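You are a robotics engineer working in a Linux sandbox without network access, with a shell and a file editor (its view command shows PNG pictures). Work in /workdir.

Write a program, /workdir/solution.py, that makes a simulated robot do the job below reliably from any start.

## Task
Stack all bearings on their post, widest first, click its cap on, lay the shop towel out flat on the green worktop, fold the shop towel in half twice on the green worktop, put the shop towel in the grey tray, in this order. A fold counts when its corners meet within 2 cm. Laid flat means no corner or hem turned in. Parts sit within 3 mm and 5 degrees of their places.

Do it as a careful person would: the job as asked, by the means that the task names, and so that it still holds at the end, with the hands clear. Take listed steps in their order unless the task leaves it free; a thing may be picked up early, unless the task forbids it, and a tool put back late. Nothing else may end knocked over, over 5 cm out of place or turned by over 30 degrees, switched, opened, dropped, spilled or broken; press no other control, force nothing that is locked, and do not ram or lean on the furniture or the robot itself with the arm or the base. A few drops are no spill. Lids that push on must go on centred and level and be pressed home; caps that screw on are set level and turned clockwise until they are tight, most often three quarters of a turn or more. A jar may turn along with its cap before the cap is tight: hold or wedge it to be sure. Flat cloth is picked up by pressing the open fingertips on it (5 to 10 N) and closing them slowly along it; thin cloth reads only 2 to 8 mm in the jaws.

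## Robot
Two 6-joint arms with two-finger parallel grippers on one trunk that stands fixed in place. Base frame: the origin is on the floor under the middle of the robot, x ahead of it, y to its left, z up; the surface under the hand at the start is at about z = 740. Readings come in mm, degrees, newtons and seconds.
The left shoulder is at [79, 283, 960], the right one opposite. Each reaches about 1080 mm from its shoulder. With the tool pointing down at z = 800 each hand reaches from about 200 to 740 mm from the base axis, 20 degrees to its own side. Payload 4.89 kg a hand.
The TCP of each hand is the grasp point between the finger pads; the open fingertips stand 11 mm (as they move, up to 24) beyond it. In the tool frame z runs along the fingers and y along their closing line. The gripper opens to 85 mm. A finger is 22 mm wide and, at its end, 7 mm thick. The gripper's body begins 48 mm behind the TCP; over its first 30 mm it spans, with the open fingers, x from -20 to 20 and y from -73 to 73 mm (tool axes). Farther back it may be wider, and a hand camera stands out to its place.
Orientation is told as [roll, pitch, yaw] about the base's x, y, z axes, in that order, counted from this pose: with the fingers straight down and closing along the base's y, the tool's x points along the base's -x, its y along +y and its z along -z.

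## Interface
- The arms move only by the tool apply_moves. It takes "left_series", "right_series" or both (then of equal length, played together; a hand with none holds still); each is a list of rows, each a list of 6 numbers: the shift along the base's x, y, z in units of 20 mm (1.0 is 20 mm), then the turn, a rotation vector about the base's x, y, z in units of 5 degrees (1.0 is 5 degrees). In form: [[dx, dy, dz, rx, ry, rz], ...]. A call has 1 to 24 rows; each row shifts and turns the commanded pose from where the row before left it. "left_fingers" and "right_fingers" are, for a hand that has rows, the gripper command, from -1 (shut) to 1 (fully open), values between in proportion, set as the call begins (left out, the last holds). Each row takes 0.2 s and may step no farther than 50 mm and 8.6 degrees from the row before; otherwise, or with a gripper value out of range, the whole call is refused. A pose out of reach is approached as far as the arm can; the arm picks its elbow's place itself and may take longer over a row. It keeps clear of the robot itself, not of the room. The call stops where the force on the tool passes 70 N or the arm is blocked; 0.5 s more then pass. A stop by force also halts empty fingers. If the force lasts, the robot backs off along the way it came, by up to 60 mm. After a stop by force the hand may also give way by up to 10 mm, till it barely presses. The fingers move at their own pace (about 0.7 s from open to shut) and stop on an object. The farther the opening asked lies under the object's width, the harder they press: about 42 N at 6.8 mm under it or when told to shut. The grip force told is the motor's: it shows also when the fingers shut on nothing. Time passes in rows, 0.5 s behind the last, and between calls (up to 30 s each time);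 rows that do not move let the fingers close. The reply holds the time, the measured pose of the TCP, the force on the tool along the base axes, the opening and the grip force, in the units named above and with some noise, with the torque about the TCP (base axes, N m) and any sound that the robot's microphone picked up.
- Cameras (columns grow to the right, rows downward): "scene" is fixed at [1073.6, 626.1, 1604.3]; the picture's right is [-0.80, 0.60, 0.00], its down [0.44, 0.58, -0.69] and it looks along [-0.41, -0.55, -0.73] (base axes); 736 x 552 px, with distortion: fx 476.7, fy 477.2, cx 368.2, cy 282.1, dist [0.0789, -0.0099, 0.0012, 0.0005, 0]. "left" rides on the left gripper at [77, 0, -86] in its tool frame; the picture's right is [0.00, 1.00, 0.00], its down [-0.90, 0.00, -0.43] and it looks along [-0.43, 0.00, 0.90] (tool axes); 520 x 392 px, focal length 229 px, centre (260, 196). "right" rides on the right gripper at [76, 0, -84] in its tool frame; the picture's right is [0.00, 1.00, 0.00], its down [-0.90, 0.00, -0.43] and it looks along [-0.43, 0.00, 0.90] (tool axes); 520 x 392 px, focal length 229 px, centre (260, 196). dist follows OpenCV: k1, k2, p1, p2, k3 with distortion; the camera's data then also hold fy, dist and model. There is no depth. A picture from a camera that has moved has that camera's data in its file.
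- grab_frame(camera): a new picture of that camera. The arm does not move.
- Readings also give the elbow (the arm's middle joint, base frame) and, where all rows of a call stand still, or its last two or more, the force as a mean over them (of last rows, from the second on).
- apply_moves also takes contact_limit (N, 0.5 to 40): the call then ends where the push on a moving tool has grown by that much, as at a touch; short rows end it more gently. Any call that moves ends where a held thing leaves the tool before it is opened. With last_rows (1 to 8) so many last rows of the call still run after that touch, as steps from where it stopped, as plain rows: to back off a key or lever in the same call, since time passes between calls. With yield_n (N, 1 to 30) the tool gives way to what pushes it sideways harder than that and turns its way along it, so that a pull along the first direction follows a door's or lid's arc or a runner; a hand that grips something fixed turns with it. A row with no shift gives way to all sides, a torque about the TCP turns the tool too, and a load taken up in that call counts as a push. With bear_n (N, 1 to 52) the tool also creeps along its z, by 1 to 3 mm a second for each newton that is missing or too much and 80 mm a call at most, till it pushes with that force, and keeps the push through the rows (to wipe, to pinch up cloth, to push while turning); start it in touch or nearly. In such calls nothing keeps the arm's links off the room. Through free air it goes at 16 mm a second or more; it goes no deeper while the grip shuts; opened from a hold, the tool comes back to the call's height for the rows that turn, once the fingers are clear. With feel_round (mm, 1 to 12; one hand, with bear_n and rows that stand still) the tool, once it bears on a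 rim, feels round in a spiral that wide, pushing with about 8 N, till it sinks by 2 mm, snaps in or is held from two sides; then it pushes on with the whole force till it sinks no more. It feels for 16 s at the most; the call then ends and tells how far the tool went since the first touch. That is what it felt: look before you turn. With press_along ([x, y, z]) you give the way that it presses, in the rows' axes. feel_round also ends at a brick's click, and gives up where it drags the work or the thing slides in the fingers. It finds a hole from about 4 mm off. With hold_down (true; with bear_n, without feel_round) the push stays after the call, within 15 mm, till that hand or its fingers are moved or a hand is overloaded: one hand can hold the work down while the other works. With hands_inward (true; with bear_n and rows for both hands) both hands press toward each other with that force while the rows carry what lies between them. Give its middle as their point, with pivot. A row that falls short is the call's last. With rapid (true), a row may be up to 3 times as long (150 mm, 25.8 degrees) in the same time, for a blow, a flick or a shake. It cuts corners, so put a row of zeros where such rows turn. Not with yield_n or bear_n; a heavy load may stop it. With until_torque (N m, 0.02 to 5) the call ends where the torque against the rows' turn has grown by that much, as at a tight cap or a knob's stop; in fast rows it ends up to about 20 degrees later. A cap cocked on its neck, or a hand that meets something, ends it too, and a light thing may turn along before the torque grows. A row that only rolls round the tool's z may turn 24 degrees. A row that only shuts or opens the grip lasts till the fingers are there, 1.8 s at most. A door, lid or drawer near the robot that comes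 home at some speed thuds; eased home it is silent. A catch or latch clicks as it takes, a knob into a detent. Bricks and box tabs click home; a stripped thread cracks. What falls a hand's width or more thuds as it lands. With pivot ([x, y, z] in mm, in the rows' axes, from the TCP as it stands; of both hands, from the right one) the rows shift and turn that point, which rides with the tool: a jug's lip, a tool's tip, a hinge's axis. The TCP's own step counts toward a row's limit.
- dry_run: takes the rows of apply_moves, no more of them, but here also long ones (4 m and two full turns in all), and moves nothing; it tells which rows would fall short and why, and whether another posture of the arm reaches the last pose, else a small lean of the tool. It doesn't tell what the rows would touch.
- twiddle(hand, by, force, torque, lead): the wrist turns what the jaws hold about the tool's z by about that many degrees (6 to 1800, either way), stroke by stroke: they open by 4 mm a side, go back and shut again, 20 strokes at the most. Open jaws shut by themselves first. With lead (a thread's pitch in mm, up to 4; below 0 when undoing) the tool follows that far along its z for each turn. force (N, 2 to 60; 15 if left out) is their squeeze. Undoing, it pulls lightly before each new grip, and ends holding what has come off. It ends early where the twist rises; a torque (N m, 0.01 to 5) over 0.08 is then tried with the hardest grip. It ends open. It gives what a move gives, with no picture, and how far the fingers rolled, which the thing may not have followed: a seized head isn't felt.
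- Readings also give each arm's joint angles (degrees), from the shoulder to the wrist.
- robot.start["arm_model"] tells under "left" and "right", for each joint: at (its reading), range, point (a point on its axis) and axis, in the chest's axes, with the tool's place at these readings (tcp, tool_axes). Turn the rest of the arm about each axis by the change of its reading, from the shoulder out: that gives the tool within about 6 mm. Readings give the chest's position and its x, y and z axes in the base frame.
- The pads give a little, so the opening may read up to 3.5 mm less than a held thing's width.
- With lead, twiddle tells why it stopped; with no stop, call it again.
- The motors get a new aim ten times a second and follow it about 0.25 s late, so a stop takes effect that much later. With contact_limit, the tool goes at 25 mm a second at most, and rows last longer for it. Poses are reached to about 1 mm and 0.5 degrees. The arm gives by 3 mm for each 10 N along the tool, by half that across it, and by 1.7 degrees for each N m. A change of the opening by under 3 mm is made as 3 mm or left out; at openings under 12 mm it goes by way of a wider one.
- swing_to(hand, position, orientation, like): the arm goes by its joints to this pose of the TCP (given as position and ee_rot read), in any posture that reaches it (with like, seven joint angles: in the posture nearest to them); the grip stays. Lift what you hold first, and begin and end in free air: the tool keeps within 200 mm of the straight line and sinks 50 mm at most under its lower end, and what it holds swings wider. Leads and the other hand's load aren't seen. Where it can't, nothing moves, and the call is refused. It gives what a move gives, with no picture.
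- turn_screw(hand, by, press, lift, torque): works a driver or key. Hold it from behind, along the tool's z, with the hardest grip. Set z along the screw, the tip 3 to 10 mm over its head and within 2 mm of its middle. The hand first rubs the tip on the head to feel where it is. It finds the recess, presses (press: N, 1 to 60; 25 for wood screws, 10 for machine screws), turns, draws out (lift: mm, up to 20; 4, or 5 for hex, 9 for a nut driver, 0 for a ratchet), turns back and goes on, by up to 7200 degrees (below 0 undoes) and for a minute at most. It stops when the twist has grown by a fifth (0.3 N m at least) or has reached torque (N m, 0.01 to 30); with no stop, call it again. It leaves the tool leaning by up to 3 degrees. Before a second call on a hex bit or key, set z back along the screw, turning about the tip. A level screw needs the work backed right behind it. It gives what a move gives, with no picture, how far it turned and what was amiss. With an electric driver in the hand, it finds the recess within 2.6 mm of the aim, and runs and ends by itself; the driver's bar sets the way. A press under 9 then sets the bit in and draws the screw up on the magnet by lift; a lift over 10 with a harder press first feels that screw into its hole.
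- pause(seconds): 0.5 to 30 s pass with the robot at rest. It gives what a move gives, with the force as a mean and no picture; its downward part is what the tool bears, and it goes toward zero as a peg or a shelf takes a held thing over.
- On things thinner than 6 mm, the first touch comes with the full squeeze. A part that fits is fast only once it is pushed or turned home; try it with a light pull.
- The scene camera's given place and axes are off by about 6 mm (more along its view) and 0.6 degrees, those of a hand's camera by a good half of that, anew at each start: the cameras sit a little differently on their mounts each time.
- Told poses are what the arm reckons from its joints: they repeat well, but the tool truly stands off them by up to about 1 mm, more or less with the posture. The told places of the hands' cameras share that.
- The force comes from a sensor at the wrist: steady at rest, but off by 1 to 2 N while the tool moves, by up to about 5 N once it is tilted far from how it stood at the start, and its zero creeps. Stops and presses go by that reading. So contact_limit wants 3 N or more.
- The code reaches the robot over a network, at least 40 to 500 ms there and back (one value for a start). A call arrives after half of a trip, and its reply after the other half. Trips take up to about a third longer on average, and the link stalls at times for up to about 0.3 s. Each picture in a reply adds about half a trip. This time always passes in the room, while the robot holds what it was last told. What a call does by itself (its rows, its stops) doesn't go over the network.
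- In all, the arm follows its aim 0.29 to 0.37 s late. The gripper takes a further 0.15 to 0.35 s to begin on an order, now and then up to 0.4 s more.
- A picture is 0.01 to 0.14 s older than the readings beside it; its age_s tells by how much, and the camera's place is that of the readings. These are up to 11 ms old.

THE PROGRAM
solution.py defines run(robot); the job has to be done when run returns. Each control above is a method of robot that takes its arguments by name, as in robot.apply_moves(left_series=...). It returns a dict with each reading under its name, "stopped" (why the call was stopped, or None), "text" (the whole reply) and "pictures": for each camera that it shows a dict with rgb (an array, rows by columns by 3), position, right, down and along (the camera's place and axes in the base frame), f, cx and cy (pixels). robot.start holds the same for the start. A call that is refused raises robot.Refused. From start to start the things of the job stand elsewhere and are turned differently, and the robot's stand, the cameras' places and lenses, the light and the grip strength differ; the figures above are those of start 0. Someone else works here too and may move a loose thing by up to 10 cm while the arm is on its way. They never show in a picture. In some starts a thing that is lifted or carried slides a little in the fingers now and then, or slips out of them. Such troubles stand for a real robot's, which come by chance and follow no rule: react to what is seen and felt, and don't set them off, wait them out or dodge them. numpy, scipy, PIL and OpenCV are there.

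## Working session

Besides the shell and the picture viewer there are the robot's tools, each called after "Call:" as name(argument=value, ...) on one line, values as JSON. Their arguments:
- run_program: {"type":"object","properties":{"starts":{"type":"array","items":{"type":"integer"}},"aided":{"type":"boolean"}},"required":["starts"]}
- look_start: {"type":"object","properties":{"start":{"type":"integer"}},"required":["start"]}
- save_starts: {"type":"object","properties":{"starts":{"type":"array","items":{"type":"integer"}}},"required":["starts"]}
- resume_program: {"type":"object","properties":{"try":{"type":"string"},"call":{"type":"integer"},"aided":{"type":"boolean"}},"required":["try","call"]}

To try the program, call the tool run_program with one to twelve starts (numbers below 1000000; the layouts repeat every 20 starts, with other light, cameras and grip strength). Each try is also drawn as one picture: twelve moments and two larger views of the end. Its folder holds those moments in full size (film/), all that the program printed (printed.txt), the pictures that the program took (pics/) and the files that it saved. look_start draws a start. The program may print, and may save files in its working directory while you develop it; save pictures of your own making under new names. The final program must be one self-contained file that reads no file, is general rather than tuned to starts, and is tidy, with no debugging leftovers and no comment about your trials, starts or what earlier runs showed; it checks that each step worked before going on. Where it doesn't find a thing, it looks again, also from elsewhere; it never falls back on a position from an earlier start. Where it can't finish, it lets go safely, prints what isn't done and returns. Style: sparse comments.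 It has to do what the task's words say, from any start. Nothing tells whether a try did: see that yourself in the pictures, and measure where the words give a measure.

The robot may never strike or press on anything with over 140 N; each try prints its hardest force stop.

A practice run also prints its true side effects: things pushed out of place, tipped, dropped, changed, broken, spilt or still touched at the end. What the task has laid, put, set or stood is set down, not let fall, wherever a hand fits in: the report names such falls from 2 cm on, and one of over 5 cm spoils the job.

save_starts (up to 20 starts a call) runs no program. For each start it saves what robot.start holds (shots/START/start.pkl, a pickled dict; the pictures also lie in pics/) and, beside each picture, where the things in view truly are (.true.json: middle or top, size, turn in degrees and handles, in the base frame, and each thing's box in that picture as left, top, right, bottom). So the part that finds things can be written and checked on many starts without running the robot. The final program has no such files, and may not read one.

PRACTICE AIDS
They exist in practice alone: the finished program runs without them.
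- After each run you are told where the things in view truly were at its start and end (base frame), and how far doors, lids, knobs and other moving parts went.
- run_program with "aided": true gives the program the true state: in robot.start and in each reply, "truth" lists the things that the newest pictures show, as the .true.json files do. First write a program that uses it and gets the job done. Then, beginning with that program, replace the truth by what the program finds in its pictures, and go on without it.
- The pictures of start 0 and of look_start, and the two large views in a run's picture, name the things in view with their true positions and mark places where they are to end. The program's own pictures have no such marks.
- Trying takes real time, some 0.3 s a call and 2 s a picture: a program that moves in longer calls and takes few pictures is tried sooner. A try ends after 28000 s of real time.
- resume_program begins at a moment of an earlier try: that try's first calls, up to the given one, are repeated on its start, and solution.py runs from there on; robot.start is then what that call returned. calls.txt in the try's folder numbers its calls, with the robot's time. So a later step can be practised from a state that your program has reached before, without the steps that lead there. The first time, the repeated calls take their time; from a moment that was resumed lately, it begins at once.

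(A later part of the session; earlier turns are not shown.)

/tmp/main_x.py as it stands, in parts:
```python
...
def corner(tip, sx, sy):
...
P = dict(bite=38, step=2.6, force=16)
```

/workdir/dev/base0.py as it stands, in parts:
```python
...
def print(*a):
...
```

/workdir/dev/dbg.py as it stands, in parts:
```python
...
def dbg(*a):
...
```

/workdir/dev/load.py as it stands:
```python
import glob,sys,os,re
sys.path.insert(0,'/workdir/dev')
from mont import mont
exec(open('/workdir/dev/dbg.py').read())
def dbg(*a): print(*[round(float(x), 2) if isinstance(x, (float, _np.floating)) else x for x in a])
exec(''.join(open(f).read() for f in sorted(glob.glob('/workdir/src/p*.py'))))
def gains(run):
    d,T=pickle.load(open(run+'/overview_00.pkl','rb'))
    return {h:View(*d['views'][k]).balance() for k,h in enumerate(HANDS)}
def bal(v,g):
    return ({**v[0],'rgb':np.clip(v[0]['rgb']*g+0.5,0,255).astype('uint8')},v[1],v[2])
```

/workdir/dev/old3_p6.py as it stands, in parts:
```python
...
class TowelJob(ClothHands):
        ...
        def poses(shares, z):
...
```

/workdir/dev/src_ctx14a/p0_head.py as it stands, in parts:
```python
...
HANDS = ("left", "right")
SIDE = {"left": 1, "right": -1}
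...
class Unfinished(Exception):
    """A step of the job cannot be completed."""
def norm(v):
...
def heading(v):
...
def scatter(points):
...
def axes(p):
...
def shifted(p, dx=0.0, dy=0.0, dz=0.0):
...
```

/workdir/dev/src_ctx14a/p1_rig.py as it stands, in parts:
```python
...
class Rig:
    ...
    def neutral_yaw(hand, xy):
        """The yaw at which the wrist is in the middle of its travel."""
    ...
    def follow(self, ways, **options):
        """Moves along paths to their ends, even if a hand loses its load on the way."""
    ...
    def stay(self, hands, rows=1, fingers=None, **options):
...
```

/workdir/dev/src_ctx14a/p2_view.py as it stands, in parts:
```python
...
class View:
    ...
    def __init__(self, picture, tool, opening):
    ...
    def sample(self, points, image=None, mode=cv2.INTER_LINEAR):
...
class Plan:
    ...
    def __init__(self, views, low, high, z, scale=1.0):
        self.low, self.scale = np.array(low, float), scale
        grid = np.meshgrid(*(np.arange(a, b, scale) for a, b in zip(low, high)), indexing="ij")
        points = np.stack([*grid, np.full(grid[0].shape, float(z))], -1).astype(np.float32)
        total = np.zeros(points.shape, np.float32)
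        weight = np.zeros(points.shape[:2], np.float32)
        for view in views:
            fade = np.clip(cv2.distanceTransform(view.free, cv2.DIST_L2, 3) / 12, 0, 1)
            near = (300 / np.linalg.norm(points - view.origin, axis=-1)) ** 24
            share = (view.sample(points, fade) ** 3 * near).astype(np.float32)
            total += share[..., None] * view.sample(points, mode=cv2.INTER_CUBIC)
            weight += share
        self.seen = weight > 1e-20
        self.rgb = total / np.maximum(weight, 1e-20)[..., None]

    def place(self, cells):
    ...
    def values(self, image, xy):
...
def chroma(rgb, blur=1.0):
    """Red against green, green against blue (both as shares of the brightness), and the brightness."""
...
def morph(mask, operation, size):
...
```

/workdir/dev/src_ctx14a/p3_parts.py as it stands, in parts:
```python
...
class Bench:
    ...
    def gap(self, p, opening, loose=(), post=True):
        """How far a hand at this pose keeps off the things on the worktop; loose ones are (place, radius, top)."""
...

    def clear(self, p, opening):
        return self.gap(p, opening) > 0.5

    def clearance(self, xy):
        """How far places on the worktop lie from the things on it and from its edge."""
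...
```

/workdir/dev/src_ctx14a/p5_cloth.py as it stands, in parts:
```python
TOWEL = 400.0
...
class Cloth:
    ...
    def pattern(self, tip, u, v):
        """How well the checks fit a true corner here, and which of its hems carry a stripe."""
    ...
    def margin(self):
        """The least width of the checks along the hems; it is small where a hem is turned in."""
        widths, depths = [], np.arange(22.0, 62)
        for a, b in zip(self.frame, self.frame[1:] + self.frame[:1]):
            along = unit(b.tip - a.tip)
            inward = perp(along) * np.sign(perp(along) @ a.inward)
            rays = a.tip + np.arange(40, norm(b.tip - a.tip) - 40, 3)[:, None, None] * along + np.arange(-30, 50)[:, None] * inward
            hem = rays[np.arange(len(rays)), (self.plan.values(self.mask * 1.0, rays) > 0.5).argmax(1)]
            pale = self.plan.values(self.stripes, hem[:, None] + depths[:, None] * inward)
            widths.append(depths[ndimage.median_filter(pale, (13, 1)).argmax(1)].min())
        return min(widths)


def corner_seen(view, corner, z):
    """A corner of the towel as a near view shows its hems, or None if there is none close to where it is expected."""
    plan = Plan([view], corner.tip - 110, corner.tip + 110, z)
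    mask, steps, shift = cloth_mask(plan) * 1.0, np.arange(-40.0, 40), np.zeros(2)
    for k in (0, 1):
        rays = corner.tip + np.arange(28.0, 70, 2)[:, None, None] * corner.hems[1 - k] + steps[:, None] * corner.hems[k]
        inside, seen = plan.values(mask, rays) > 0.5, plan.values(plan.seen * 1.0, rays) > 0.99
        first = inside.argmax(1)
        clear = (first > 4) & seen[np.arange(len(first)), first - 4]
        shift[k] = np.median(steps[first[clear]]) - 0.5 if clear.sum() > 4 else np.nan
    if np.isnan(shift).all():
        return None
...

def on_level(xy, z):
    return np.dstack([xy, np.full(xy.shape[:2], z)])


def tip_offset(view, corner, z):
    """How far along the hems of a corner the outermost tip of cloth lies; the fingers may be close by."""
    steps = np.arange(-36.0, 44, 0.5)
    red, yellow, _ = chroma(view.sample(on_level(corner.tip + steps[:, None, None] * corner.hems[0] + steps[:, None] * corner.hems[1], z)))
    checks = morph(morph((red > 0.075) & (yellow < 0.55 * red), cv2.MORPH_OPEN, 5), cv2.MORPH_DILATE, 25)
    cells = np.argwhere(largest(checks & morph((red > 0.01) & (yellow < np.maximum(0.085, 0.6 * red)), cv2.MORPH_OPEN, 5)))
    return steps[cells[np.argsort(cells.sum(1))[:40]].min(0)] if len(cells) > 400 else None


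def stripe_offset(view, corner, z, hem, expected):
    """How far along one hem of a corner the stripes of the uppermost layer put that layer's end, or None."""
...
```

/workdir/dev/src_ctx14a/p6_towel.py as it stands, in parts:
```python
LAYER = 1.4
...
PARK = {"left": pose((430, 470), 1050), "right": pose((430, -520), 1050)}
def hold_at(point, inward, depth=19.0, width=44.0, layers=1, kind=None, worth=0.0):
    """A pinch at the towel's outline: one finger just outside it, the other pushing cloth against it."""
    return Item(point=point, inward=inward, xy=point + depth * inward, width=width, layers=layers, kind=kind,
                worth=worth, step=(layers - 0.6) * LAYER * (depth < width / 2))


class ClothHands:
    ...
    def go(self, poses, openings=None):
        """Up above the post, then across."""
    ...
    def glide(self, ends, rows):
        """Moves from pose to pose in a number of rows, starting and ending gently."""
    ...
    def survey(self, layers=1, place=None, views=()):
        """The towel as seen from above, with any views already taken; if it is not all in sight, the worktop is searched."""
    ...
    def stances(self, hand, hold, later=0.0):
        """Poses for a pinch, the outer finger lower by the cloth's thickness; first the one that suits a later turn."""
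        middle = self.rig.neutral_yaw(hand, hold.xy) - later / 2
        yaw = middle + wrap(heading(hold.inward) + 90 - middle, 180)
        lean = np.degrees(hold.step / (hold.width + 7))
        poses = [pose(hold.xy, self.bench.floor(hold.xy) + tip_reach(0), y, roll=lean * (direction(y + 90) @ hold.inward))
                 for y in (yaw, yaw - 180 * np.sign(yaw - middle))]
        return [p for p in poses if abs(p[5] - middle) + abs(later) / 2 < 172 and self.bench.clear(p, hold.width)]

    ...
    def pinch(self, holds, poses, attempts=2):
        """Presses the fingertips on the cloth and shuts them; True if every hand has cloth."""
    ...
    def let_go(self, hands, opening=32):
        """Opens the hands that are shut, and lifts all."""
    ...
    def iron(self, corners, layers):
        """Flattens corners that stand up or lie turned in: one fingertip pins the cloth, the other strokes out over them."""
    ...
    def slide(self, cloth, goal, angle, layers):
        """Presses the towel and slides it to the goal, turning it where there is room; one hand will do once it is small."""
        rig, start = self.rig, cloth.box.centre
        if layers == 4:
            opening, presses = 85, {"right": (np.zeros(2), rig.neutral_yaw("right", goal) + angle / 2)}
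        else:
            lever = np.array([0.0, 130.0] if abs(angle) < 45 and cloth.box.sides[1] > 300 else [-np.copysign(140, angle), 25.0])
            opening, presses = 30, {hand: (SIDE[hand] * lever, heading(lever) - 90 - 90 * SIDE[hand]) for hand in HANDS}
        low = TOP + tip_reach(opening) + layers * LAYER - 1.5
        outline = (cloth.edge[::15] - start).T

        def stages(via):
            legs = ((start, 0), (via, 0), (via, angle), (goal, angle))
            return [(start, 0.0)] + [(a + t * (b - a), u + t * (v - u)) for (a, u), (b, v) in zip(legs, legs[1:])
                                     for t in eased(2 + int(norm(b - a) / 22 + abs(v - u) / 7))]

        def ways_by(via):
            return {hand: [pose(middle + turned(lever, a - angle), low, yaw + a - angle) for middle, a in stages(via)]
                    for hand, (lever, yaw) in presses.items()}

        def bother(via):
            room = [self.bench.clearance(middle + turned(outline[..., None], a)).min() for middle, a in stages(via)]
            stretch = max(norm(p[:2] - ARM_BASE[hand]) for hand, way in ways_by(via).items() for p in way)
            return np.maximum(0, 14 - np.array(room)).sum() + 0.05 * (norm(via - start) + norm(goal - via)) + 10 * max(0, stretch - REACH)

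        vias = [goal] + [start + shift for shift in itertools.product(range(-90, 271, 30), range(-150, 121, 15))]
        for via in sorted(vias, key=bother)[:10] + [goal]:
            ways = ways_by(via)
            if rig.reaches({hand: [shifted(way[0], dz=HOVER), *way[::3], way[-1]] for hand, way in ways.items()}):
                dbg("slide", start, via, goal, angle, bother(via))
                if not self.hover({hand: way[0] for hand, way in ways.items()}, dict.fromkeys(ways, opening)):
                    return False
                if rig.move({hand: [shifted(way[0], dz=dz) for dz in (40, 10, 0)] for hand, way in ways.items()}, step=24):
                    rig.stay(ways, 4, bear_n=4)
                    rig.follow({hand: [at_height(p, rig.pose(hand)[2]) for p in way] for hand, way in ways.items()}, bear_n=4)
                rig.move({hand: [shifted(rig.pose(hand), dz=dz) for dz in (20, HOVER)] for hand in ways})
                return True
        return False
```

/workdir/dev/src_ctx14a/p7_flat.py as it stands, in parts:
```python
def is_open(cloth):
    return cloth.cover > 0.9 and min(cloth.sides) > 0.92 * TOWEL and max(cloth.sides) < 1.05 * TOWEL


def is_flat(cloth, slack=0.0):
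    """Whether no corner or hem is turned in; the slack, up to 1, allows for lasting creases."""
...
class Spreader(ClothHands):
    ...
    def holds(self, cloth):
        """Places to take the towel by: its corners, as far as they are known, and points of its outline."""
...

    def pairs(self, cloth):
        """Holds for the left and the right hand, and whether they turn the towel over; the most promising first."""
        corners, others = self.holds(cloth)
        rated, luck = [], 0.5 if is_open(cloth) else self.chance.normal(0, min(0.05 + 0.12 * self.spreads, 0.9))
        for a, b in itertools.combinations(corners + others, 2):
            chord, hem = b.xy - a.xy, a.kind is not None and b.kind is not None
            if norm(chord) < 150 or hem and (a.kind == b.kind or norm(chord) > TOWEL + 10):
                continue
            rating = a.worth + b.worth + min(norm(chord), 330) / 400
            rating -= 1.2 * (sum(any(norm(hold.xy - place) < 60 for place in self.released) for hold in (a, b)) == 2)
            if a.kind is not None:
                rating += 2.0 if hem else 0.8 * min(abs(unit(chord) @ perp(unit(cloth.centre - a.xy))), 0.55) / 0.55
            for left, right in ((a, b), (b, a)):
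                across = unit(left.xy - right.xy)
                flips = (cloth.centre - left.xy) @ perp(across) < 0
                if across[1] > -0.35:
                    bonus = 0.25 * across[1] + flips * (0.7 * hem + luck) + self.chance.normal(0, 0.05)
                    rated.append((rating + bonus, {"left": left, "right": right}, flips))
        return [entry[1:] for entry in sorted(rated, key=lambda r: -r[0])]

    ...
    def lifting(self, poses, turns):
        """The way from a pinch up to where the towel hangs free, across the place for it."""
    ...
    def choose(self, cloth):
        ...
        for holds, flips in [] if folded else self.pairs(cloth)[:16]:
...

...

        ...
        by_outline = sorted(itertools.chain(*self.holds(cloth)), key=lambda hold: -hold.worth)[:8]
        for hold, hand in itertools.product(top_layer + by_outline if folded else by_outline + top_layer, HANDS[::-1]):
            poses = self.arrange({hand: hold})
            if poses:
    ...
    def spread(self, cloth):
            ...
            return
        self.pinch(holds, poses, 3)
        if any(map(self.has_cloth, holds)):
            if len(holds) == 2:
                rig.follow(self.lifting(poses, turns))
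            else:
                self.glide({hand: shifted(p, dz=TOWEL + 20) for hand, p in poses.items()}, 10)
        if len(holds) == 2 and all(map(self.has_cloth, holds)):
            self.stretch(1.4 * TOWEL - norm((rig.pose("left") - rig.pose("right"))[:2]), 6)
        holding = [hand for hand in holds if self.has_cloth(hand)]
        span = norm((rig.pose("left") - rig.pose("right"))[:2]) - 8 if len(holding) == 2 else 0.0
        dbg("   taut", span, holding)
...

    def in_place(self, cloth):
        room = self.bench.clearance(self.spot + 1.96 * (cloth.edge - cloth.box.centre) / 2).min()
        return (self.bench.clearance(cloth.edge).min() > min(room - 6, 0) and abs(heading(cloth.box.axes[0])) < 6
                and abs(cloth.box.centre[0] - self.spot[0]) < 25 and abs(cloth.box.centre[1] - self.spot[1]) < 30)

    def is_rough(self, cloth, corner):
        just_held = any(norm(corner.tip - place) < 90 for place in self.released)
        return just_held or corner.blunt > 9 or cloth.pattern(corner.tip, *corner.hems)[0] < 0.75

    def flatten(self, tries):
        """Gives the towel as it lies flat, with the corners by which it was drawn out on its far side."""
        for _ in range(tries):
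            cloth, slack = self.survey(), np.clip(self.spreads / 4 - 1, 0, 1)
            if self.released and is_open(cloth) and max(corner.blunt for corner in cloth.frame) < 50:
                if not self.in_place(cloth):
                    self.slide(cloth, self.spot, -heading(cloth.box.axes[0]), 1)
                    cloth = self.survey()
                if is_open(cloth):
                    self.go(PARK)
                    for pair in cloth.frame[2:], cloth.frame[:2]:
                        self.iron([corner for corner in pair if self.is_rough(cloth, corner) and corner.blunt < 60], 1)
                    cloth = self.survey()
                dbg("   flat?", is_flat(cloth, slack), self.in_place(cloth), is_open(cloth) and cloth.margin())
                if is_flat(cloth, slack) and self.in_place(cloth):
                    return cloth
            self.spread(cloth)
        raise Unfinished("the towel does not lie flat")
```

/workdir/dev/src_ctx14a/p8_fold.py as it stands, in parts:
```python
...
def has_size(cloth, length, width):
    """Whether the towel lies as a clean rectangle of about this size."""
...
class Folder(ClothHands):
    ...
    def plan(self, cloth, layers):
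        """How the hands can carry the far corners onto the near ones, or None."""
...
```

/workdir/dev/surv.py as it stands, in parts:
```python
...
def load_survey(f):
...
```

View /workdir/pics/m.png

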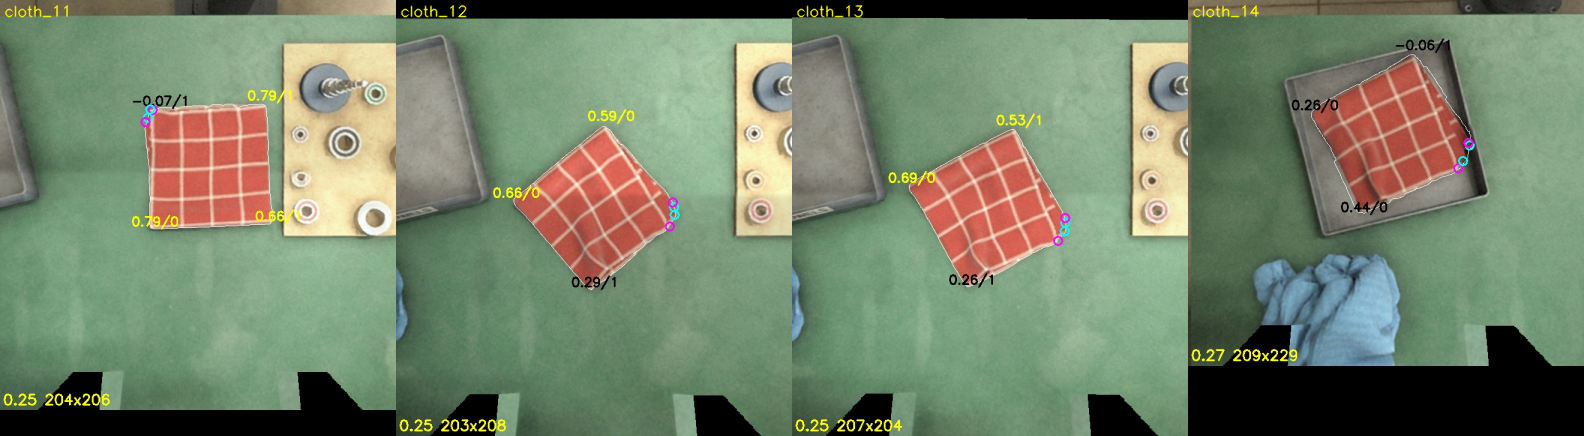

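```bash
cd /workdir && cat > dev/t_meet1.py <<'E'
import sys, glob, pickle
exec(open('dev/surv.py').read())
for f in sorted(sum((glob.glob(f'runs/{r}_start*/survey_*.pkl') for r in sys.argv[1:]), [])):
    o, T = pickle.load(open(f, 'rb'))
    if abs(o['z'] - 743.4) > 0.5 or 'shop towel' not in T: continue
    c, t, views, o = load_survey(f)
    if not c.found or not has_size(c, 400, 200): continue
    C = np.array(t['own_corners'])
    near = np.array([np.argmin([norm(k.tip - p[:2]) for k in c.frame]) for p in C])
    out = []
    for j in set(near):
        k = c.frame[j]; P = C[near == j]
        if len(P) != 2: continue
        loc = (P[:, :2] - k.tip) @ k.hems.T
        ends = np.array([[stripe_offset(v, k, o['z'], h, 8) for v in views[:2]] for h in (0, 1)], float)
        out += ['| gap %2.0f bl %2.0f' % (scatter(P), k.blunt), loc.T.round().ravel(), ends.ravel()]
    print(f[5:-4], c.box.sides.round(), *out)
E
python dev/t_meet1.py 035 036
```

```text
035_start60/survey_05 [211. 401.] | gap 27 bl 24 [21. 15.  5. 19.] [-2.  3.  0. -3.] | gap 28 bl 14 [-2. 19. 19.  2.] [-9. -1.  7.  8.]
035_start60/survey_06 [406. 207.] | gap 29 bl 14 [18.  3.  0. 24.] [ 7. nan -3. nan] | gap 27 bl 19 [ 5. 20. 25. 20.] [ 0. -2.  4.  3.]
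035_start62/survey_05 [204. 408.] | gap 100 bl  1 [96. -4. 12.  1.] [-10.  -4.   4.   2.] | gap 11 bl  0 [ 2.  9. -5.  2.] [ 8. 15. -6. nan]
035_start62/survey_06 [403. 203.] | gap 13 bl  0 [-1.  4.  0. 12.] [-2. nan 14. nan]
035_start65/survey_06 [201. 407.] | gap 18 bl  6 [ 8.  8. 13.  5.] [7. 2. 9. 0.] | gap  7 bl  4 [-1. -2.  9.  2.] [ 2. -4.  1.  9.]
035_start65/survey_07 [402. 201.] | gap  7 bl  3 [ 6. -1.  3.  1.] [ 2. nan  3. nan] | gap 16 bl  7 [11.  6.  5.  3.] [1. 1. 4. 3.]
035_start66/survey_04 [202. 396.] | gap 17 bl  8 [ 1. 18.  4.  3.] [-2.  0. 32.  1.] | gap 12 bl  4 [ 6.  2. -5.  6.] [0. 3. 4. 0.]
035_start66/survey_05 [404. 200.] | gap 11 bl  3 [-2.  9.  5.  2.] [ 5. nan  2. nan] | gap 15 bl  6 [ 6.  7.  1. 16.] [3. 1. 0. 0.]
035_start68/survey_04 [203. 404.] | gap 13 bl  3 [-2.  5. 11.  0.] [nan -3. nan  1.] | gap  5 bl  7 [5. 8. 1. 4.] [ 2.  1. -1.  5.]
035_start68/survey_05 [403. 199.] | gap  7 bl  4 [-1.  3.  4.  9.] [-2. nan  2. nan] | gap 11 bl  2 [ 9. -1. -3.  2.] [ 0.  1. -1. -1.]
035_start70/survey_07 [202. 399.] | gap  7 bl  5 [ 5.  2. -2.  3.] [nan -4. 32. -4.] | gap 17 bl  9 [ 9. 13. -1. 13.] [-4. -4.  3.  3.]
035_start70/survey_08 [401. 201.] | gap 19 bl  6 [-2. 13.  5. 13.] [ 4. nan -3. nan] | gap  5 bl  4 [4. 8. 1. 0.] [-3. -4. -2. -3.]
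035_start73/survey_05 [213. 395.] | gap 24 bl  7 [-1. 20.  7.  1.] [ 0. -6. 32.  5.] | gap 22 bl 13 [ 6. 12. 13. -3.] [-1. -3.  2.  2.]
035_start73/survey_06 [398. 208.] | gap 22 bl 15 [20.  3.  8. 15.] [ 3. nan  1. nan] | gap 23 bl  3 [ 4. -1. -4. 15.] [-2. -1. -7. -5.]
035_start74/survey_05 [203. 395.] | gap 33 bl  2 [ 5. 23.  0. 25.] [10.  1. -5. -5.] | gap 25 bl  9 [ 3.  6. 12. -6.] [ 1. -5.  3.  3.]
035_start74/survey_06 [399. 202.] | gap 16 bl  7 [ 6. -4.  5.  7.] [ 2. nan  1. nan] | gap 34 bl  1 [ 1. 26. -1. 20.] [-3. -3.  2.  2.]
036_start76/survey_04 [203. 404.] | gap  7 bl  6 [4. 2. 2. 5.] [1. 4. 1. 1.] | gap  6 bl  4 [ 7.  2. -2.  1.] [ 2.  6.  0. -1.]
036_start76/survey_05 [400. 201.] | gap  8 bl  5 [-1.  2.  2. -0.] [ 1. nan  0. nan] | gap  5 bl  3 [-1.  2.  3. -1.] [ 1. -1.  2.  1.]
036_start77/survey_09 [203. 409.] | gap  4 bl  7 [4. 5. 4. 0.] [2. 5. 2. 3.] | gap  9 bl  7 [ 7.  2.  3. 10.] [-3. -2.  3.  4.]
036_start77/survey_10 [405. 203.] | gap  9 bl  6 [-1.  7.  6.  1.] [ 2. nan -3. nan] | gap  3 bl  7 [4. 2. 4. 6.] [2. 2. 4. 3.]
036_start78/survey_10 [201. 403.] | gap  6 bl  4 [-0.  3.  3.  3.] [-5. -4.  2.  3.] | gap 11 bl  2 [ 0. -1.  3.  7.] [-4. -3.  0.  1.]
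036_start78/survey_11 [400. 202.] | gap 12 bl  3 [ 2.  6.  1. -0.] [-1. nan -3. nan] | gap  6 bl  1 [ 1.  0. -2.  2.] [ 0.  0. -4. -4.]
036_start80/survey_04 [202. 401.] | gap  3 bl  5 [-4. -4.  4.  2.] [-1.  1.  2.  2.] | gap  7 bl  0 [ 1. -2. -2.  4.] [ 0.  2. -1.  1.]
036_start80/survey_05 [400. 201.] | gap  7 bl  0 [-5.  2.  0. -2.] [-1. nan  1. nan] | gap  3 bl  2 [ 2. -0. -6. -7.] [-1. -1. -3. -4.]
036_start81/survey_09 [203. 416.] | gap 11 bl  6 [ 3. 13.  3. -1.] [1. 3. 4. 4.] | gap  5 bl  4 [6. 1. 5. 3.] [ 3.  5. -1. -1.]
036_start81/survey_10 [400. 201.] | gap 11 bl  5 [ 3. -2.  3. 13.] [ 3. nan  0. nan] | gap  4 bl  4 [4. 2. 5. 2.] [-2. -2.  3.  4.]
036_start83/survey_08 [201. 400.] | gap  4 bl  6 [ 1.  4. 11. 10.] [-2.  1.  0.  1.] | gap  5 bl  6 [4. 5. 1. 5.] [-2.  1.  3.  3.]
036_start83/survey_09 [401. 200.] | gap  4 bl  3 [7. 5. 1. 4.] [-2. nan -2. nan] | gap  6 bl  6 [ 5.  6. -0.  3.] [ 5.  3. -4. -3.]
036_start85/survey_04 [202. 409.] | gap  6 bl  4 [-1.  5.  4.  4.] [1. 2. 2. 1.] | gap  6 bl  4 [4. 2. 2. 2.] [2. 5. 0. 2.]
036_start85/survey_05 [399. 200.] | gap  7 bl  4 [ 2.  2. -2.  5.] [ 2. nan  0. nan] | gap  6 bl  3 [3. 3. 1. 1.] [-2. -2.  2.  3.]
036_start86/survey_04 [204. 404.] | gap  2 bl  7 [2. 2. 5. 4.] [4. 6. 2. 2.] | gap  9 bl  8 [11.  4.  1.  7.] [2. 5. 1. 2.]
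036_start86/survey_05 [402. 203.] | gap  4 bl  7 [7. 5. 1. 1.] [ 2. nan  3. nan] | gap  9 bl  7 [ 0.  6. 10.  3.] [2. 1. 1. 2.]
```

```bash
cd /workdir && cat src/p4_stack.py; cat dev/m52.py
```

```text
SAFE = TOP + 174
PITCH = 33.0
DOWN = [0.0, 0.0, -1.0]


class PartHand:
    """What the left hand does with small rigid parts. It holds them aslant, so that the post passes its palm."""

    def __init__(self, rig, bench):
        self.rig, self.bench = rig, bench
        self.loose = []

    @property
    def pose(self):
        return self.rig.pose("left")

    def rise(self):
        for _ in range(2):
            if self.pose[2] < SAFE - 6:
                self.rig.move({"left": at_height(self.pose, SAFE)})

    def go(self, p, opening=None):
        """Up, across above the post, and down."""
        self.rise()
        if not self.rig.travel({"left": at_height(p, max(p[2], SAFE))}, opening and {"left": opening}):
            return False
        return p[2] > SAFE - 1 or self.rig.move({"left": p}) and self.rig.arrived({"left": p})

    def reaches(self, *poses):
        if any(abs(p[5] - self.rig.neutral_yaw("left", p)) > 165 for p in poses):
            return False
        return self.rig.reaches({"left": [at_height(self.pose, max(SAFE, self.pose[2])), at_height(poses[0], SAFE), *poses]})

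    def lower(self, p, step=2.5):
        """Goes down till something is touched; gives how far short of the pose it ended."""
        self.rig.move({"left": p}, step=step, contact_limit=5)
        return self.pose[2] - p[2]

    def press(self, force, **options):
        self.rig.stay(["left"], 6, bear_n=force, press_along=DOWN, **options)

    def look(self):
        view = self.rig.look("left")
        dbg_views("look", [view], mount=self.rig.mount)
        return view

    def holds(self, part):
        return -2.2 < self.rig.opening("left") - part.width < 1.5

    def release(self, part):
        self.rig.grip({"left": part.width + 12})
        self.rise()

    def scan(self, stands):
        """Views from high above these places."""
        return [self.look() for x, y in stands if self.go(pose((x + 39, y), SAFE + 2, pitch=22), 85)]

    def close_views(self, top, yaws=(0, -45, 45, -90, 90, -135, 135), stands=((0, PITCH), (0, 0))):
        """Views of a part from near by, one from above and one aslant."""
        for height, yaw in itertools.product((35, 90, 150), yaws):
            poses = [by_tips(top[:2] - back * direction(yaw), top[2] + height, yaw, pitch) for back, pitch in stands]
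            if all(self.bench.gap(p, 85) > 8 for p in np.linspace(poses[0], poses[-1], 3)) and self.reaches(*poses):
                if self.go(poses[0], 85):
                    return [self.look()] + [self.look() for p in poses[1:] if self.rig.move({"left": p})]
        return []

    def settled(self, found):
        """A part that lies nearly level is taken to lie on the board or the worktop."""
        floor = min((DECK, TOP), key=lambda z: abs(z - found.foot[2] - 1))
        if slant(found.normal) < 6 and abs(floor - found.foot[2] - 1) < 5:
            found.foot, found.normal = np.r_[(found.foot + found.top)[:2] / 2, floor], UP
            found.top = found.foot + found.part.height * UP
        return found

    @staticmethod
    def grasp(found, yaw, pitch, lift):
        """The pose in which the pads' lowest corners stand a little above a part's underside."""
        tool = axes(pose((0, 0), 0, yaw, pitch))
        offset = np.r_[2 * direction(yaw), lift] - tool @ (-11, 0, tip_reach(found.part.width))
        tilt = Rotation.from_rotvec(slant(found.normal) * unit(np.cross(UP, found.normal)), degrees=True).as_matrix()
        return oriented(found.foot + tilt @ offset, tilt @ tool, yaw)

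    def best_grasp(self, poses, width, post=True):
        """The reachable pose, and the opening, that keep best off the other things."""
        rated = []
        for p, spare in itertools.product(poses, (13, 7)):
            gap = min(self.bench.gap(shifted(p, dz=dz), width + spare, self.loose, post) for dz in (0, 6))
            room = min(self.bench.gap(shifted(p, dz=6), width + spare, self.loose, post), 7)
            if gap > 0.3 and p[4] < 60:
                rating = room + 0.35 * spare - 25 * abs(axes(p)[2, 1]) - 0.008 * abs(p[5]) - 0.03 * abs(p[4] - 25)
                rated.append((rating + self.chance.normal(0, 0.3), p, width + spare))
        for _, p, opening in sorted(rated, key=lambda entry: -entry[0])[:30]:
            if self.reaches(p):
                return p, opening
        return None

    def take(self, part, p, opening, still_there):
        """Goes down round a part, makes sure that it has not been moved, and lifts it."""
        if not self.go(shifted(p, dz=32), opening):
            return False
        short = self.lower(p, step=4)
        shift = still_there(self.look()) if short < 3.5 else None
        dbg("   take", part.name, p, opening, "short", short, "shift", shift)
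        if shift is not None:
            if short > 0.8 or norm(shift) > 1.2:
                self.rig.move({"left": shifted(self.pose, *shift, dz=1.0 * (short > 0.8))})
            self.rig.stay(["left"], 2, {"left": 0})
            if self.holds(part):
                self.rise()
                if self.holds(part):
                    return True
        self.rig.grip({"left": max(opening, self.rig.opening("left") + 6)})
        self.rise()
        return False

    def set_down(self, part, p):
        if self.go(shifted(p, dz=14)):
            self.lower(shifted(p, dz=-12))
        self.release(part)


class StackJob(PartHand):
    """Stacks the bearings on the post and clicks the cap on."""

    def __init__(self, rig, bench):
        super().__init__(rig, bench)
        self.chance = np.random.default_rng(2)

    def stands(self, misses):
        x, y = self.bench.board.centre
        if misses < 2:
            return [(x + dx + 25 * misses, y - 40 * misses) for dx in (-70, 60, 200)]
        near = max(self.bench.front + 110, 320)
        return [(sx, y + dy) for dy, way in ((110, 1), (-60, -1), (-260, 1)) for sx in np.linspace(near, 800, 4)[::way]]

    def seat(self, part):
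        below = BEARINGS if part is CAP else BEARINGS[:BEARINGS.index(part)]
        return self.bench.post + sum(bearing.height for bearing in below) * UP

    def find_bearing(self, part, misses):
        """Tells the loose bearings apart from afar, then measures the wanted one from near by."""
        bench, parts = self.bench, BEARINGS[BEARINGS.index(part):]
        views = self.scan(self.stands(misses))
        bench.find_post(views)
        reach = np.array((240, 190) if misses < 2 else (620, 460))
        spots = [spot for spot in round_spots(views, np.maximum(bench.board.centre - reach, (bench.front - 20, -999)),
                                              bench.board.centre + reach, len(parts) + 4 + 3 * misses)
                 if norm(spot - bench.post[:2]) > 46 and outside(bench.worktop, spot) < 10]
        fits = [[fit_face(views, p, [*spot, bench.floor(spot) / 2 + DECK / 2 + p.height], (1.5, 3, 0.25), rounds=8)
                 for spot in spots] for p in parts]
        scores = np.array([[fit.score for fit in row] for row in fits])
        found = {i: fits[i][j] for i, j in zip(*linear_sum_assignment(-scores)) if scores[i, j] > 0.62}
        dbg("survey", part.name, self.rig.state["clock"], [(f.part.name[:3], f.top.round(), round(f.score, 2)) for f in found.values()])
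        self.loose = [(f.top, f.part.width / 2 + 1.5, f.top[2] + 3) for i, f in found.items() if i]
        caps = [cap_patch(view, np.r_[bench.board.centre, DECK + 8], 300) for view in views]
        self.loose += [(cap.place, 16, DECK + 22) for cap in caps if cap]
        views = self.close_views(found[0].top) if 0 in found else []
        if not views:
            return None
        fits = [fit_face(views, p, found[0].top, (1.2, 3, 0.15), found[0].normal, 16) for p in parts[:3]]
        dbg_fit("close", fits[0], [round(f.score, 2) for f in fits])
        if fits[0].score < max(0.7, *(fit.score - 0.02 for fit in fits)):
            return None
        return self.settled(fits[0])

    def take_bearing(self, found, on_post=False):
        def still_there(view):
            now = fit_face([view], found.part, found.top, (1.2, 1.0, 0.04), found.normal)
            dbg_fit("down", now)
            shift = (now.top - found.top)[:2]
            return shift if now.score > 0.68 and norm(shift) < 4 else None

        yaws = (0, -30, 30) if on_post else range(-180, 166, 15)
        grasp = self.best_grasp([self.grasp(found, yaw, PITCH, 1.8) for yaw in yaws], found.part.width, not on_post)
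        return grasp and self.take(found.part, *grasp, still_there)

    def bring(self, part, lift, locate):
        """Carries a held part to just above the post; gives a pose for each height of its underside, or None."""
        bench = self.bench
        level = Item(part=part, foot=np.zeros(3), normal=UP)
        above = self.grasp(level, 0, PITCH, lift)
        for aside in ((95, 0), (80, 60), (20, 110)):
            if not self.go(at_height(shifted(above, *(bench.post[:2] + aside)), SAFE)) or not self.holds(part):
                return None
            view = self.look()
            held = locate(view, self.pose[:3] - above[:3] + part.height * UP)
            if held is None:
                return None
            grasped = axes(self.pose).T @ ((held.top + held.foot) / 2 - self.pose[:3])
            view.hide(held.top, part.width / 2 + 3)
            if bench.find_post([view]):
                break
        else:
            return None

        def at(height):
            return placed(above, grasped, np.r_[bench.post[:2], height + part.height / 2])

        return at if self.go(at(bench.post[2] + POST.tip + 10)) and self.holds(part) else None

    def comes_off(self, unloaded):
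        """Lifts the held part off the post; if the post comes along, sets that down again instead."""
        start = self.pose
        self.rig.move({"left": [shifted(start, dz=10)] * 4}, step=3)
        if self.rig.force("left")[2] < unloaded - 6:
            self.rig.move({"left": start}, step=3)
            return False
        self.rise()
        return True

    def thread(self, part):
        """Lowers the held bearing over the post onto its step; True if it was let go of there."""
        def locate(view, top):
            held = fit_face([view], part, top, (2.0, 1.0, 0.1), rounds=16)
            dbg_fit("held", held, held.top - top)
            return held if held.score > 0.68 and slant(held.normal) < 25 else None

        bench = self.bench
        for _ in range(3):
            at = self.bring(part, 1.8, locate)
            if not at:
                break
            seat, unloaded = self.seat(part)[2], self.rig.force("left")[2]
            self.lower(at(seat + part.height + 5), step=5)
            view = self.look()
            post, clarity = fit_post([view], bench.post, 1.0)
            held = locate(view, np.r_[bench.post[:2], self.pose[2] - at(0)[2] + part.height]) if self.holds(part) else None
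            dbg("   over", post - bench.post, clarity, self.pose[2] - at(seat + part.height + 5)[2])
            if held and clarity > 0.08:
                aim = np.clip((post - held.top)[:2], -2, 2) + (self.pose - at(0))[:2]
                dbg("   aim", aim)
                self.rig.move({"left": at_height(shifted(at(0), *aim), self.pose[2])})
                if self.lower(shifted(at(seat - 5), *aim)) > 7.5 and self.holds(part):
                    self.press(8, feel_round=3)
                dbg("   seated", self.pose[2] - at(seat)[2])
            seated = held and clarity > 0.08 and -4 < self.pose[2] - at(seat)[2] < part.height + 2
            if seated or not self.comes_off(unloaded):
                self.release(part)
                return True
        self.put_aside(part)
        return False

    def free_place(self):
        """The place on the board that is farthest from all things."""
        board = self.bench.board
        places = board.centre + np.array(list(itertools.product(range(-120, 121, 15), range(-60, 61, 15)))) @ board.axes
        things = [*self.loose, (self.bench.post, 110, 0)]
        return max(places, key=lambda xy: min(-outside(board, xy), *(norm(xy - p[:2]) - r for p, r, _ in things)))

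    def put_aside(self, part):
        if self.rig.opening("left") > 8:
            spot = Item(part=part, foot=np.r_[self.free_place(), DECK], normal=UP)
            self.set_down(part, self.grasp(spot, 0, PITCH, 3))
        self.rise()

    def on_post(self, part, likely):
        """The bearing as it sits on the post, or None if it is not there."""
        post = self.bench.post
        stands = [by_tips(post[:2] + (dx, 0), post[2] + POST.tip + 28, 0, PITCH) for dx in (0, 85)]
        views = [self.look() for p in stands if self.go(p, 85)]
        fits = [fit_face(views, part, self.seat(part) + (part.height + rise) * UP, (0.8, 2.5, 0.1))
                for rise in (0, part.height / 2, part.height)]
        found = max(fits, key=lambda fit: fit.score)
        dbg_fit("on post", found, found.foot - self.seat(part), [round(f.score, 2) for f in fits])
        return found if found.score > (0.6 if likely else 0.8) and norm((found.top - post)[:2]) < 5 else None

    def stack(self, part):
        misses, found, carried = 0, None, False
        for _ in range(10):
            stuck = found is not None
            found = found or self.find_bearing(part, misses)
            misses = 0 if found else misses + 1
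            if misses > 3:
                break
            taken = bool(found and self.take_bearing(found, stuck))
            carried |= taken
            likely = self.thread(part) if taken else stuck or carried and misses == 3
            found = self.on_post(part, likely) if taken or likely else None
            if found and abs(found.foot[2] + 1 - self.seat(part)[2]) < 4.5 and slant(found.normal) < 9:
                return
        raise Unfinished(f"the {part.name} is not on the post")

    def find_cap(self, misses):
        bench = self.bench
        self.loose = []
        views = self.scan(self.stands(misses))
        bench.find_post(views)
        patches = [cap_patch(view, np.r_[bench.board.centre, DECK + 6], 900) for view in views]
        places = [patch.place for patch in patches if patch and outside(bench.worktop, patch.place) < 15]
        views = self.close_views(places[0] + 10 * UP) if places else []
        level = [np.r_[direction(angle), 0] for angle in range(0, 180, 45)]
        cap = views and fit_cap(views, places[0], 25, [UP, *level])
        if cap and slant(cap.normal) > 50:
            yaws = sorted((wrap(heading(cap.normal) + off, 180) + half for off in (0, 25, -25) for half in (0, 180, -180)), key=abs)
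            views += self.close_views(cap.centre, yaws, ((50, 0),))
            cap = fit_cap(views, cap.centre, 20, [cap.normal])
        if not cap or cap.misfit > 3.5:
            return None
        if slant(cap.normal) < 42 and abs(outside(bench.board, cap.centre)) > 16:
            cap = fit_cap(views, np.r_[cap.centre[:2], bench.floor(cap.centre) + CAP.height / 2], 20, upright=True) or cap
        if slant(cap.normal) > 78:
            cap = cap_at(np.r_[cap.centre[:2], bench.floor(cap.centre) + CAP.width / 2], unit(cap.normal * (1, 1, 0)))
        cap = closed_end_first(views, cap)
        dbg_fit("cap", cap, cap.misfit)
        return cap

    def take_cap(self, cap, poses):
        def still_there(view):
            now = fit_cap([view], cap.centre, 5, [cap.normal])
            return now and np.clip((now.centre - cap.centre)[:2], -2, 2)

        grasp = self.best_grasp(poses, CAP.width + 2)
        return grasp and self.take(CAP, *grasp, still_there) and grasp[0].tolist()

    def turn_cap(self, cap):
        """Gives the cap a quarter turn toward standing upright, or first moves it to where there is room for that."""
        place, upside_down = self.free_place(), slant(cap.normal) > 130
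        grasped = np.array([-2, 0, tip_reach(CAP.width)])
        towards = heading(cap.normal)
        if slant(cap.normal) > 172 or abs(slant(cap.normal) - 90) < 12:
            yaws = range(-180, 166, 15) if upside_down else (towards - 360, towards, towards + 360)
            if self.take_cap(cap, [placed(pose((0, 0), 0, yaw, 55), grasped, cap.centre + 0.5 * UP) for yaw in yaws]):
                centre = np.r_[place, DECK + (CAP.width if upside_down else CAP.height) / 2]
                ends = [placed(pose((0, 0), 0, yaw, -35), grasped, centre) for yaw in (-90, 90, -60, 60, -120, 120, 180, 0)]
                end = next((p for p in ends if self.bench.gap(shifted(p, dz=8), 36) > 5 and self.reaches(p)), ends[0])
                return self.set_down(CAP, end)
            if norm(cap.centre[:2] - place) < 25:
                return None
        yaws = range(-180, 166, 15) if slant(cap.normal) > 172 else towards + np.arange(-360, 361, 180)
        grasped = np.array([0, 0, tip_reach(CAP.width) - 3])
        start = self.take_cap(cap, [placed(pose((0, 0), 0, yaw), grasped, cap.centre) for yaw in yaws])
        if start:
            self.set_down(CAP, placed(pose((0, 0), 0, 90 * np.sign(start[5] + 1e-6)), grasped, np.r_[place, DECK + 12]))

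    def click_on(self):
        """Sets the held cap on the pin and presses it home; True if it was heard to snap."""
        rig, seat = self.rig, self.seat(CAP)[2]
        for _ in range(3):
            at = self.bring(CAP, 5, held_cap)
            if not at:
                break
            rig.sounds, unloaded = "", rig.force("left")[2]
            short = self.lower(at(seat - 4), step=2) - 4
            on_pin = fit_post([self.look()], self.bench.post, 1.0)[1] > 0.08 and short > -3.5
            if on_pin and short > 4 and "snap" not in rig.sounds:
                self.press(10, feel_round=4)
            if "snap" in rig.sounds or on_pin and self.pose[2] - at(seat)[2] < 4 or not self.comes_off(unloaded):
                self.press(18)
                self.release(CAP)
                return "snap" in rig.sounds
        self.put_aside(CAP)
        return False

    def cap_on_post(self):
        post = self.bench.post
        stands = [by_tips(post[:2] + (dx, 0), post[2] + POST.tip + 45, 0, pitch) for dx, pitch in ((0, PITCH), (-20, 0))]
        cap = fit_cap([self.look() for p in stands if self.go(p, 85)], self.seat(CAP) + 12 * UP, 25)
        dbg_if(cap, "   cap on post", cap and cap.foot - self.seat(CAP), cap and slant(cap.normal))
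        return cap if cap and norm((cap.centre - post)[:2]) < 6 else None

    def push_cap(self):
        """Presses on the cap with the shut fingertips till it is heard to snap or seen to be home."""
        top = self.seat(CAP) + CAP.height * UP
        for force in (25, 35, 45):
            if self.go(by_tips(top, top[2] + 22, 0), 1):
                self.lower(by_tips(top, top[2] - 3, 0))
                self.press(force)
            cap = self.cap_on_post()
            if not cap or "snap" in self.rig.sounds or cap.foot[2] - self.seat(CAP)[2] < 4:
                return bool(cap)
        raise Unfinished("the cap does not click on")

    def cap(self):
        misses = 0
        for _ in range(12):
            cap = self.find_cap(misses)
            misses = 0 if cap else misses + 1
            if misses > 3:
                break
            if cap and slant(cap.normal) > 42:
                self.turn_cap(cap)
            elif cap and self.take_cap(cap, [self.grasp(self.settled(cap), yaw, PITCH, 5) for yaw in range(-180, 166, 15)]):
                if slant(cap.normal) > 0:
                    self.put_aside(CAP)
                    continue
                snapped = self.click_on()
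                if self.cap_on_post() and (snapped or self.push_cap()):
                    return
        raise Unfinished("the cap is not on the post")
RIGID = [(555,-615),(588,-467),(523,-551)]
def run(robot):
    import traceback
    dbg(time.time()); dbg_truth(robot.start)
    rig = Rig(robot)
    t = TRUTH.get('grey tray', {}); t = np.array(t.get('top', t.get('centre', [0, 0]))[:2])
    try:
        bench = find_bench(rig)
        if any(norm(t - r) < 6 for r in RIGID):
            job = StackJob(rig, bench)
            for part in BEARINGS: job.stack(part)
            job.cap(); job.rise()
            dbg('STACKED', rig.state['clock'], time.time())
            bench = find_bench(rig)
            Spreader(rig, bench).survey()
        else:
            spreader, folder = Spreader(rig, bench), Folder(rig, bench)
            cloth = spreader.flatten(6); dbg('FLAT', rig.state['clock'], time.time())
            r = folder.halve(cloth, 1); dbg('HALF', bool(r))
            r = r and folder.halve(r, 2); dbg('QUARTER', bool(r))
            r = r and folder.stow(r); dbg('STOWED', r)
    except Exception as e:
        dbg('UNFINISHED', traceback.format_exc())
    dbg('END', rig.state['clock'], time.time())
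```

```bash
cd /workdir && python3 - <<'E'
import re
def sub(f, a, b, n=1):
    s = open(f).read(); assert s.count(a) >= 1, (f, a); s = s.replace(a, b) if n == 0 else s.replace(a, b, n); open(f, 'w').write(s)
f='src/p2_view.py'
sub(f, '        self.low, self.scale = np.array(low, float), scale\n', '        self.views, self.low, self.z, self.scale = views, np.array(low, float), z, scale\n')
f='src/p3_parts.py'
sub(f, '''    def clear(self, p, opening):
        return self.gap(p, opening) > 0.5

''', '')
f='src/p5_cloth.py'
sub(f, '''        return min(widths)

''', '''        return min(widths)

    def top_end(self, corner):
        """How far the uppermost layer ends from a corner of the outline, along each hem."""
        ends = [[stripe_offset(view, corner, self.plan.z, hem, 6) for view in self.plan.views[:2]] for hem in (0, 1)]
        return np.array([min((abs(end) for end in seen if end is not None), default=0.0) for seen in ends])

    def misfit(self, corner):
        """How far apart the layers end at a corner; a side longer than half the towel hides a layer that is short."""
        hidden = (2 * self.box.sides - TOWEL - 5) * (self.box.sides < 0.75 * TOWEL)
        dbg("   misfit", self.top_end(corner), self.box.sides, corner.blunt)
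        return max(norm(np.maximum(self.top_end(corner), hidden)), 1.25 * corner.blunt)

''')
sub(f, '''

def on_level(xy, z):
    return np.dstack([xy, np.full(xy.shape[:2], z)])

''', '''
def corner_grid(corner, along, across, z):
    """Points on a level, at distances from a corner along its first and its second hem."""
    xy = corner.tip + along[:, None, None] * corner.hems[0] + across[:, None] * corner.hems[1]
    return on_level(xy, z)


def on_level(xy, z):
    return np.dstack([xy, np.full(xy.shape[:2], z)])


def checks_in(rgb):
    red, yellow, _ = chroma(rgb)
    return morph((red > 0.075) & (yellow < 0.55 * red), cv2.MORPH_OPEN, 5)


def left_behind(view, corner, z):
    """Whether cloth still lies where a corner has been lifted."""
    dbg("   behind", checks_in(view.sample(corner_grid(corner, np.arange(5.0, 50), np.arange(-5.0, 75), z))).sum())
    return checks_in(view.sample(corner_grid(corner, np.arange(5.0, 50), np.arange(-5.0, 75), z))).sum() > 200

''')
sub(f, '''    red, yellow, _ = chroma(view.sample(on_level(corner.tip + steps[:, None, None] * corner.hems[0] + steps[:, None] * corner.hems[1], z)))
    checks = morph(morph((red > 0.075) & (yellow < 0.55 * red), cv2.MORPH_OPEN, 5), cv2.MORPH_DILATE, 25)
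''', '''    patch = view.sample(corner_grid(corner, steps, steps, z))
    red, yellow, _ = chroma(patch)
    checks = morph(checks_in(patch), cv2.MORPH_DILATE, 25)
''')
f='src/p6_towel.py'
sub(f, 'worth=worth, step=(layers - 0.6) * LAYER * (depth < width / 2))', 'worth=worth, step=np.interp(layers, (1, 2, 4), (0.6, 2.6, 4.8)) * (depth < width / 2))')
sub(f, '''    def __init__(self, rig, bench):
        self.rig, self.bench = rig, bench

    @property
    def spot''', '''    def __init__(self, rig, bench, margin):
        self.rig, self.bench, self.margin = rig, bench, margin

    @property
    def spot''')
sub(f, 'self.bench.clear(p, hold.width)]', 'self.bench.gap(p, hold.width) > self.margin]')
sub(f, '''        if layers == 4:
            opening, presses = 85, {"right": (np.zeros(2), rig.neutral_yaw("right", goal) + angle / 2)}
        else:
            lever = np.array([0.0, 130.0] if abs(angle) < 45 and cloth.box.sides[1] > 300 else [-np.copysign(140, angle), 25.0])
            opening, presses = 30, {hand: (SIDE[hand] * lever, heading(lever) - 90 - 90 * SIDE[hand]) for hand in HANDS}
''', '''        opening, force = (85, 9) if layers == 4 else (30, 4)
        if layers == 4:
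            presses = {"right": (np.zeros(2), rig.neutral_yaw("right", goal) + angle / 2)}
        elif layers == 2:
            lever = np.array([-np.copysign(140, angle), 25.0])
            presses = {hand: (SIDE[hand] * lever, heading(lever) - 90 - 90 * SIDE[hand]) for hand in HANDS}
        else:
            presses = {hand: (np.array([135 * np.sign(goal[0] - start[0]), 135 * SIDE[hand]]), 0.0) for hand in HANDS}
''')
sub(f, '''        vias = [goal] + [start + shift for shift in itertools.product(range(-90, 271, 30), range(-150, 121, 15))]
        for via in sorted(vias, key=bother)[:10] + [goal]:''', '''        detours = itertools.product(range(-90, 271, 30), range(-150, 121, 15)) if layers > 1 else ()
        for via in sorted([goal] + [start + shift for shift in detours], key=bother)[:10] + [goal]:''')
sub(f, 'rig.stay(ways, 4, bear_n=4)', 'rig.stay(ways, 4, bear_n=force)')
sub(f, 'for hand, way in ways.items()}, bear_n=4)', 'for hand, way in ways.items()}, bear_n=force)')
sub(f, '"""Presses the towel and slides it to the goal, turning it where there is room; one hand will do once it is small."""', '"""Presses the towel and slides it to the goal, turning it where there is room. A single layer is drawn by its leading side."""')
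f='src/p7_flat.py'
sub(f, '''    return cloth.cover > 0.9 and min(cloth.sides) > 0.92 * TOWEL and max(cloth.sides) < 1.05 * TOWEL
''', '''    return (cloth.cover > 0.86 and min(cloth.sides) > 0.86 * TOWEL and max(cloth.sides) < 1.05 * TOWEL
            and max(corner.blunt for corner in cloth.frame) < 50)
''')
sub(f, '''        super().__init__(rig, bench)
        self.chance = np.random.default_rng(1)
        self.placed, self.released = [], []
''', '''        super().__init__(rig, bench, margin=4.0)
        self.chance = np.random.default_rng(1)
        self.placed, self.released, self.missed = [], [], []
''')
sub(f, '''    def pairs(self, cloth):''', '''    def untried(self, holds):
        return [hold for hold in holds if all(norm(hold.xy - place) > 20 for place in self.missed)]

    def pairs(self, cloth):''')
sub(f, 'itertools.combinations(corners + others, 2)', 'itertools.combinations(self.untried(corners + others), 2)')
sub(f, '''        for hold, hand in itertools.product(top_layer + by_outline if folded else by_outline + top_layer, HANDS[::-1]):
''', '''        singles = top_layer + by_outline if folded else by_outline + top_layer
        for hold, hand in itertools.product(self.untried(singles) + singles, HANDS[::-1]):
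''')
sub(f, '''        self.pinch(holds, poses, 3)
        if any(map(self.has_cloth, holds)):
            if len(holds) == 2:
                rig.follow(self.lifting(poses, turns))
            else:
                self.glide({hand: shifted(p, dz=TOWEL + 20) for hand, p in poses.items()}, 10)
''', '''        self.pinch(holds, poses, 3)
        if not any(map(self.has_cloth, holds)):
            self.missed += [hold.xy for hold in holds.values()]
            return self.let_go(holds)
        self.missed = []
        if len(holds) == 2:
            rig.follow(self.lifting(poses, turns))
        else:
            self.glide({hand: shifted(p, dz=TOWEL + 20) for hand, p in poses.items()}, 10)
''')
s=open(f).read()
s=s[:s.index('    def in_place(self, cloth):')]+'''    def in_place(self, cloth):
        room = self.bench.clearance(self.spot + 0.98 * (cloth.edge - cloth.box.centre)).min()
        return (self.bench.clearance(cloth.edge).min() > min(room - 8, -3) and abs(heading(cloth.box.axes[0])) < 6
                and (abs(cloth.box.centre - self.spot) < (28, 35)).all())

    def align(self, cloth):
        """Slides the open towel to its place if need be; gives it as it then lies."""
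        if self.in_place(cloth):
            return cloth
        goal, angle = self.spot, -heading(cloth.box.axes[0])
        if abs(goal[0] - cloth.box.centre[0]) < 22:
            goal[0] = cloth.box.centre[0]
        self.slide(cloth, goal, angle * (abs(angle) > 2), 1)
        return self.survey()

    def smooth(self, cloth):
        """Irons the corners that were just held or do not look flat; gives the towel as it then lies."""
        def rough(corner):
            just_held = any(norm(corner.tip - place) < 90 for place in self.released)
            return just_held or corner.blunt > 9 or cloth.pattern(corner.tip, *corner.hems)[0] < 0.75

        self.go(PARK)
        for pair in cloth.frame[2:], cloth.frame[:2]:
            self.iron(list(filter(rough, pair)), 1)
        return self.survey()

    def flatten(self, tries):
        """Gives the towel as it lies flat in its place."""
        self.spreads = 0
        cloth = self.survey()
        for _ in range(tries):
            self.spread(cloth)
            cloth, slack = self.survey(), np.clip(self.spreads / 4 - 1, 0, 1)
            if is_open(cloth):
                cloth = self.align(cloth)
            if is_open(cloth):
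                cloth = self.smooth(cloth)
                dbg("   flat?", is_flat(cloth, slack), self.in_place(cloth), is_open(cloth) and cloth.margin())
            if is_flat(cloth, slack):
                cloth = self.align(cloth)
            if is_flat(cloth, slack) and self.in_place(cloth):
                return cloth
        raise Unfinished("the towel does not lie flat")


'''
open(f,'w').write(s)
E
grep -n "clear(" src/*.py
```

```text
(no output)
```

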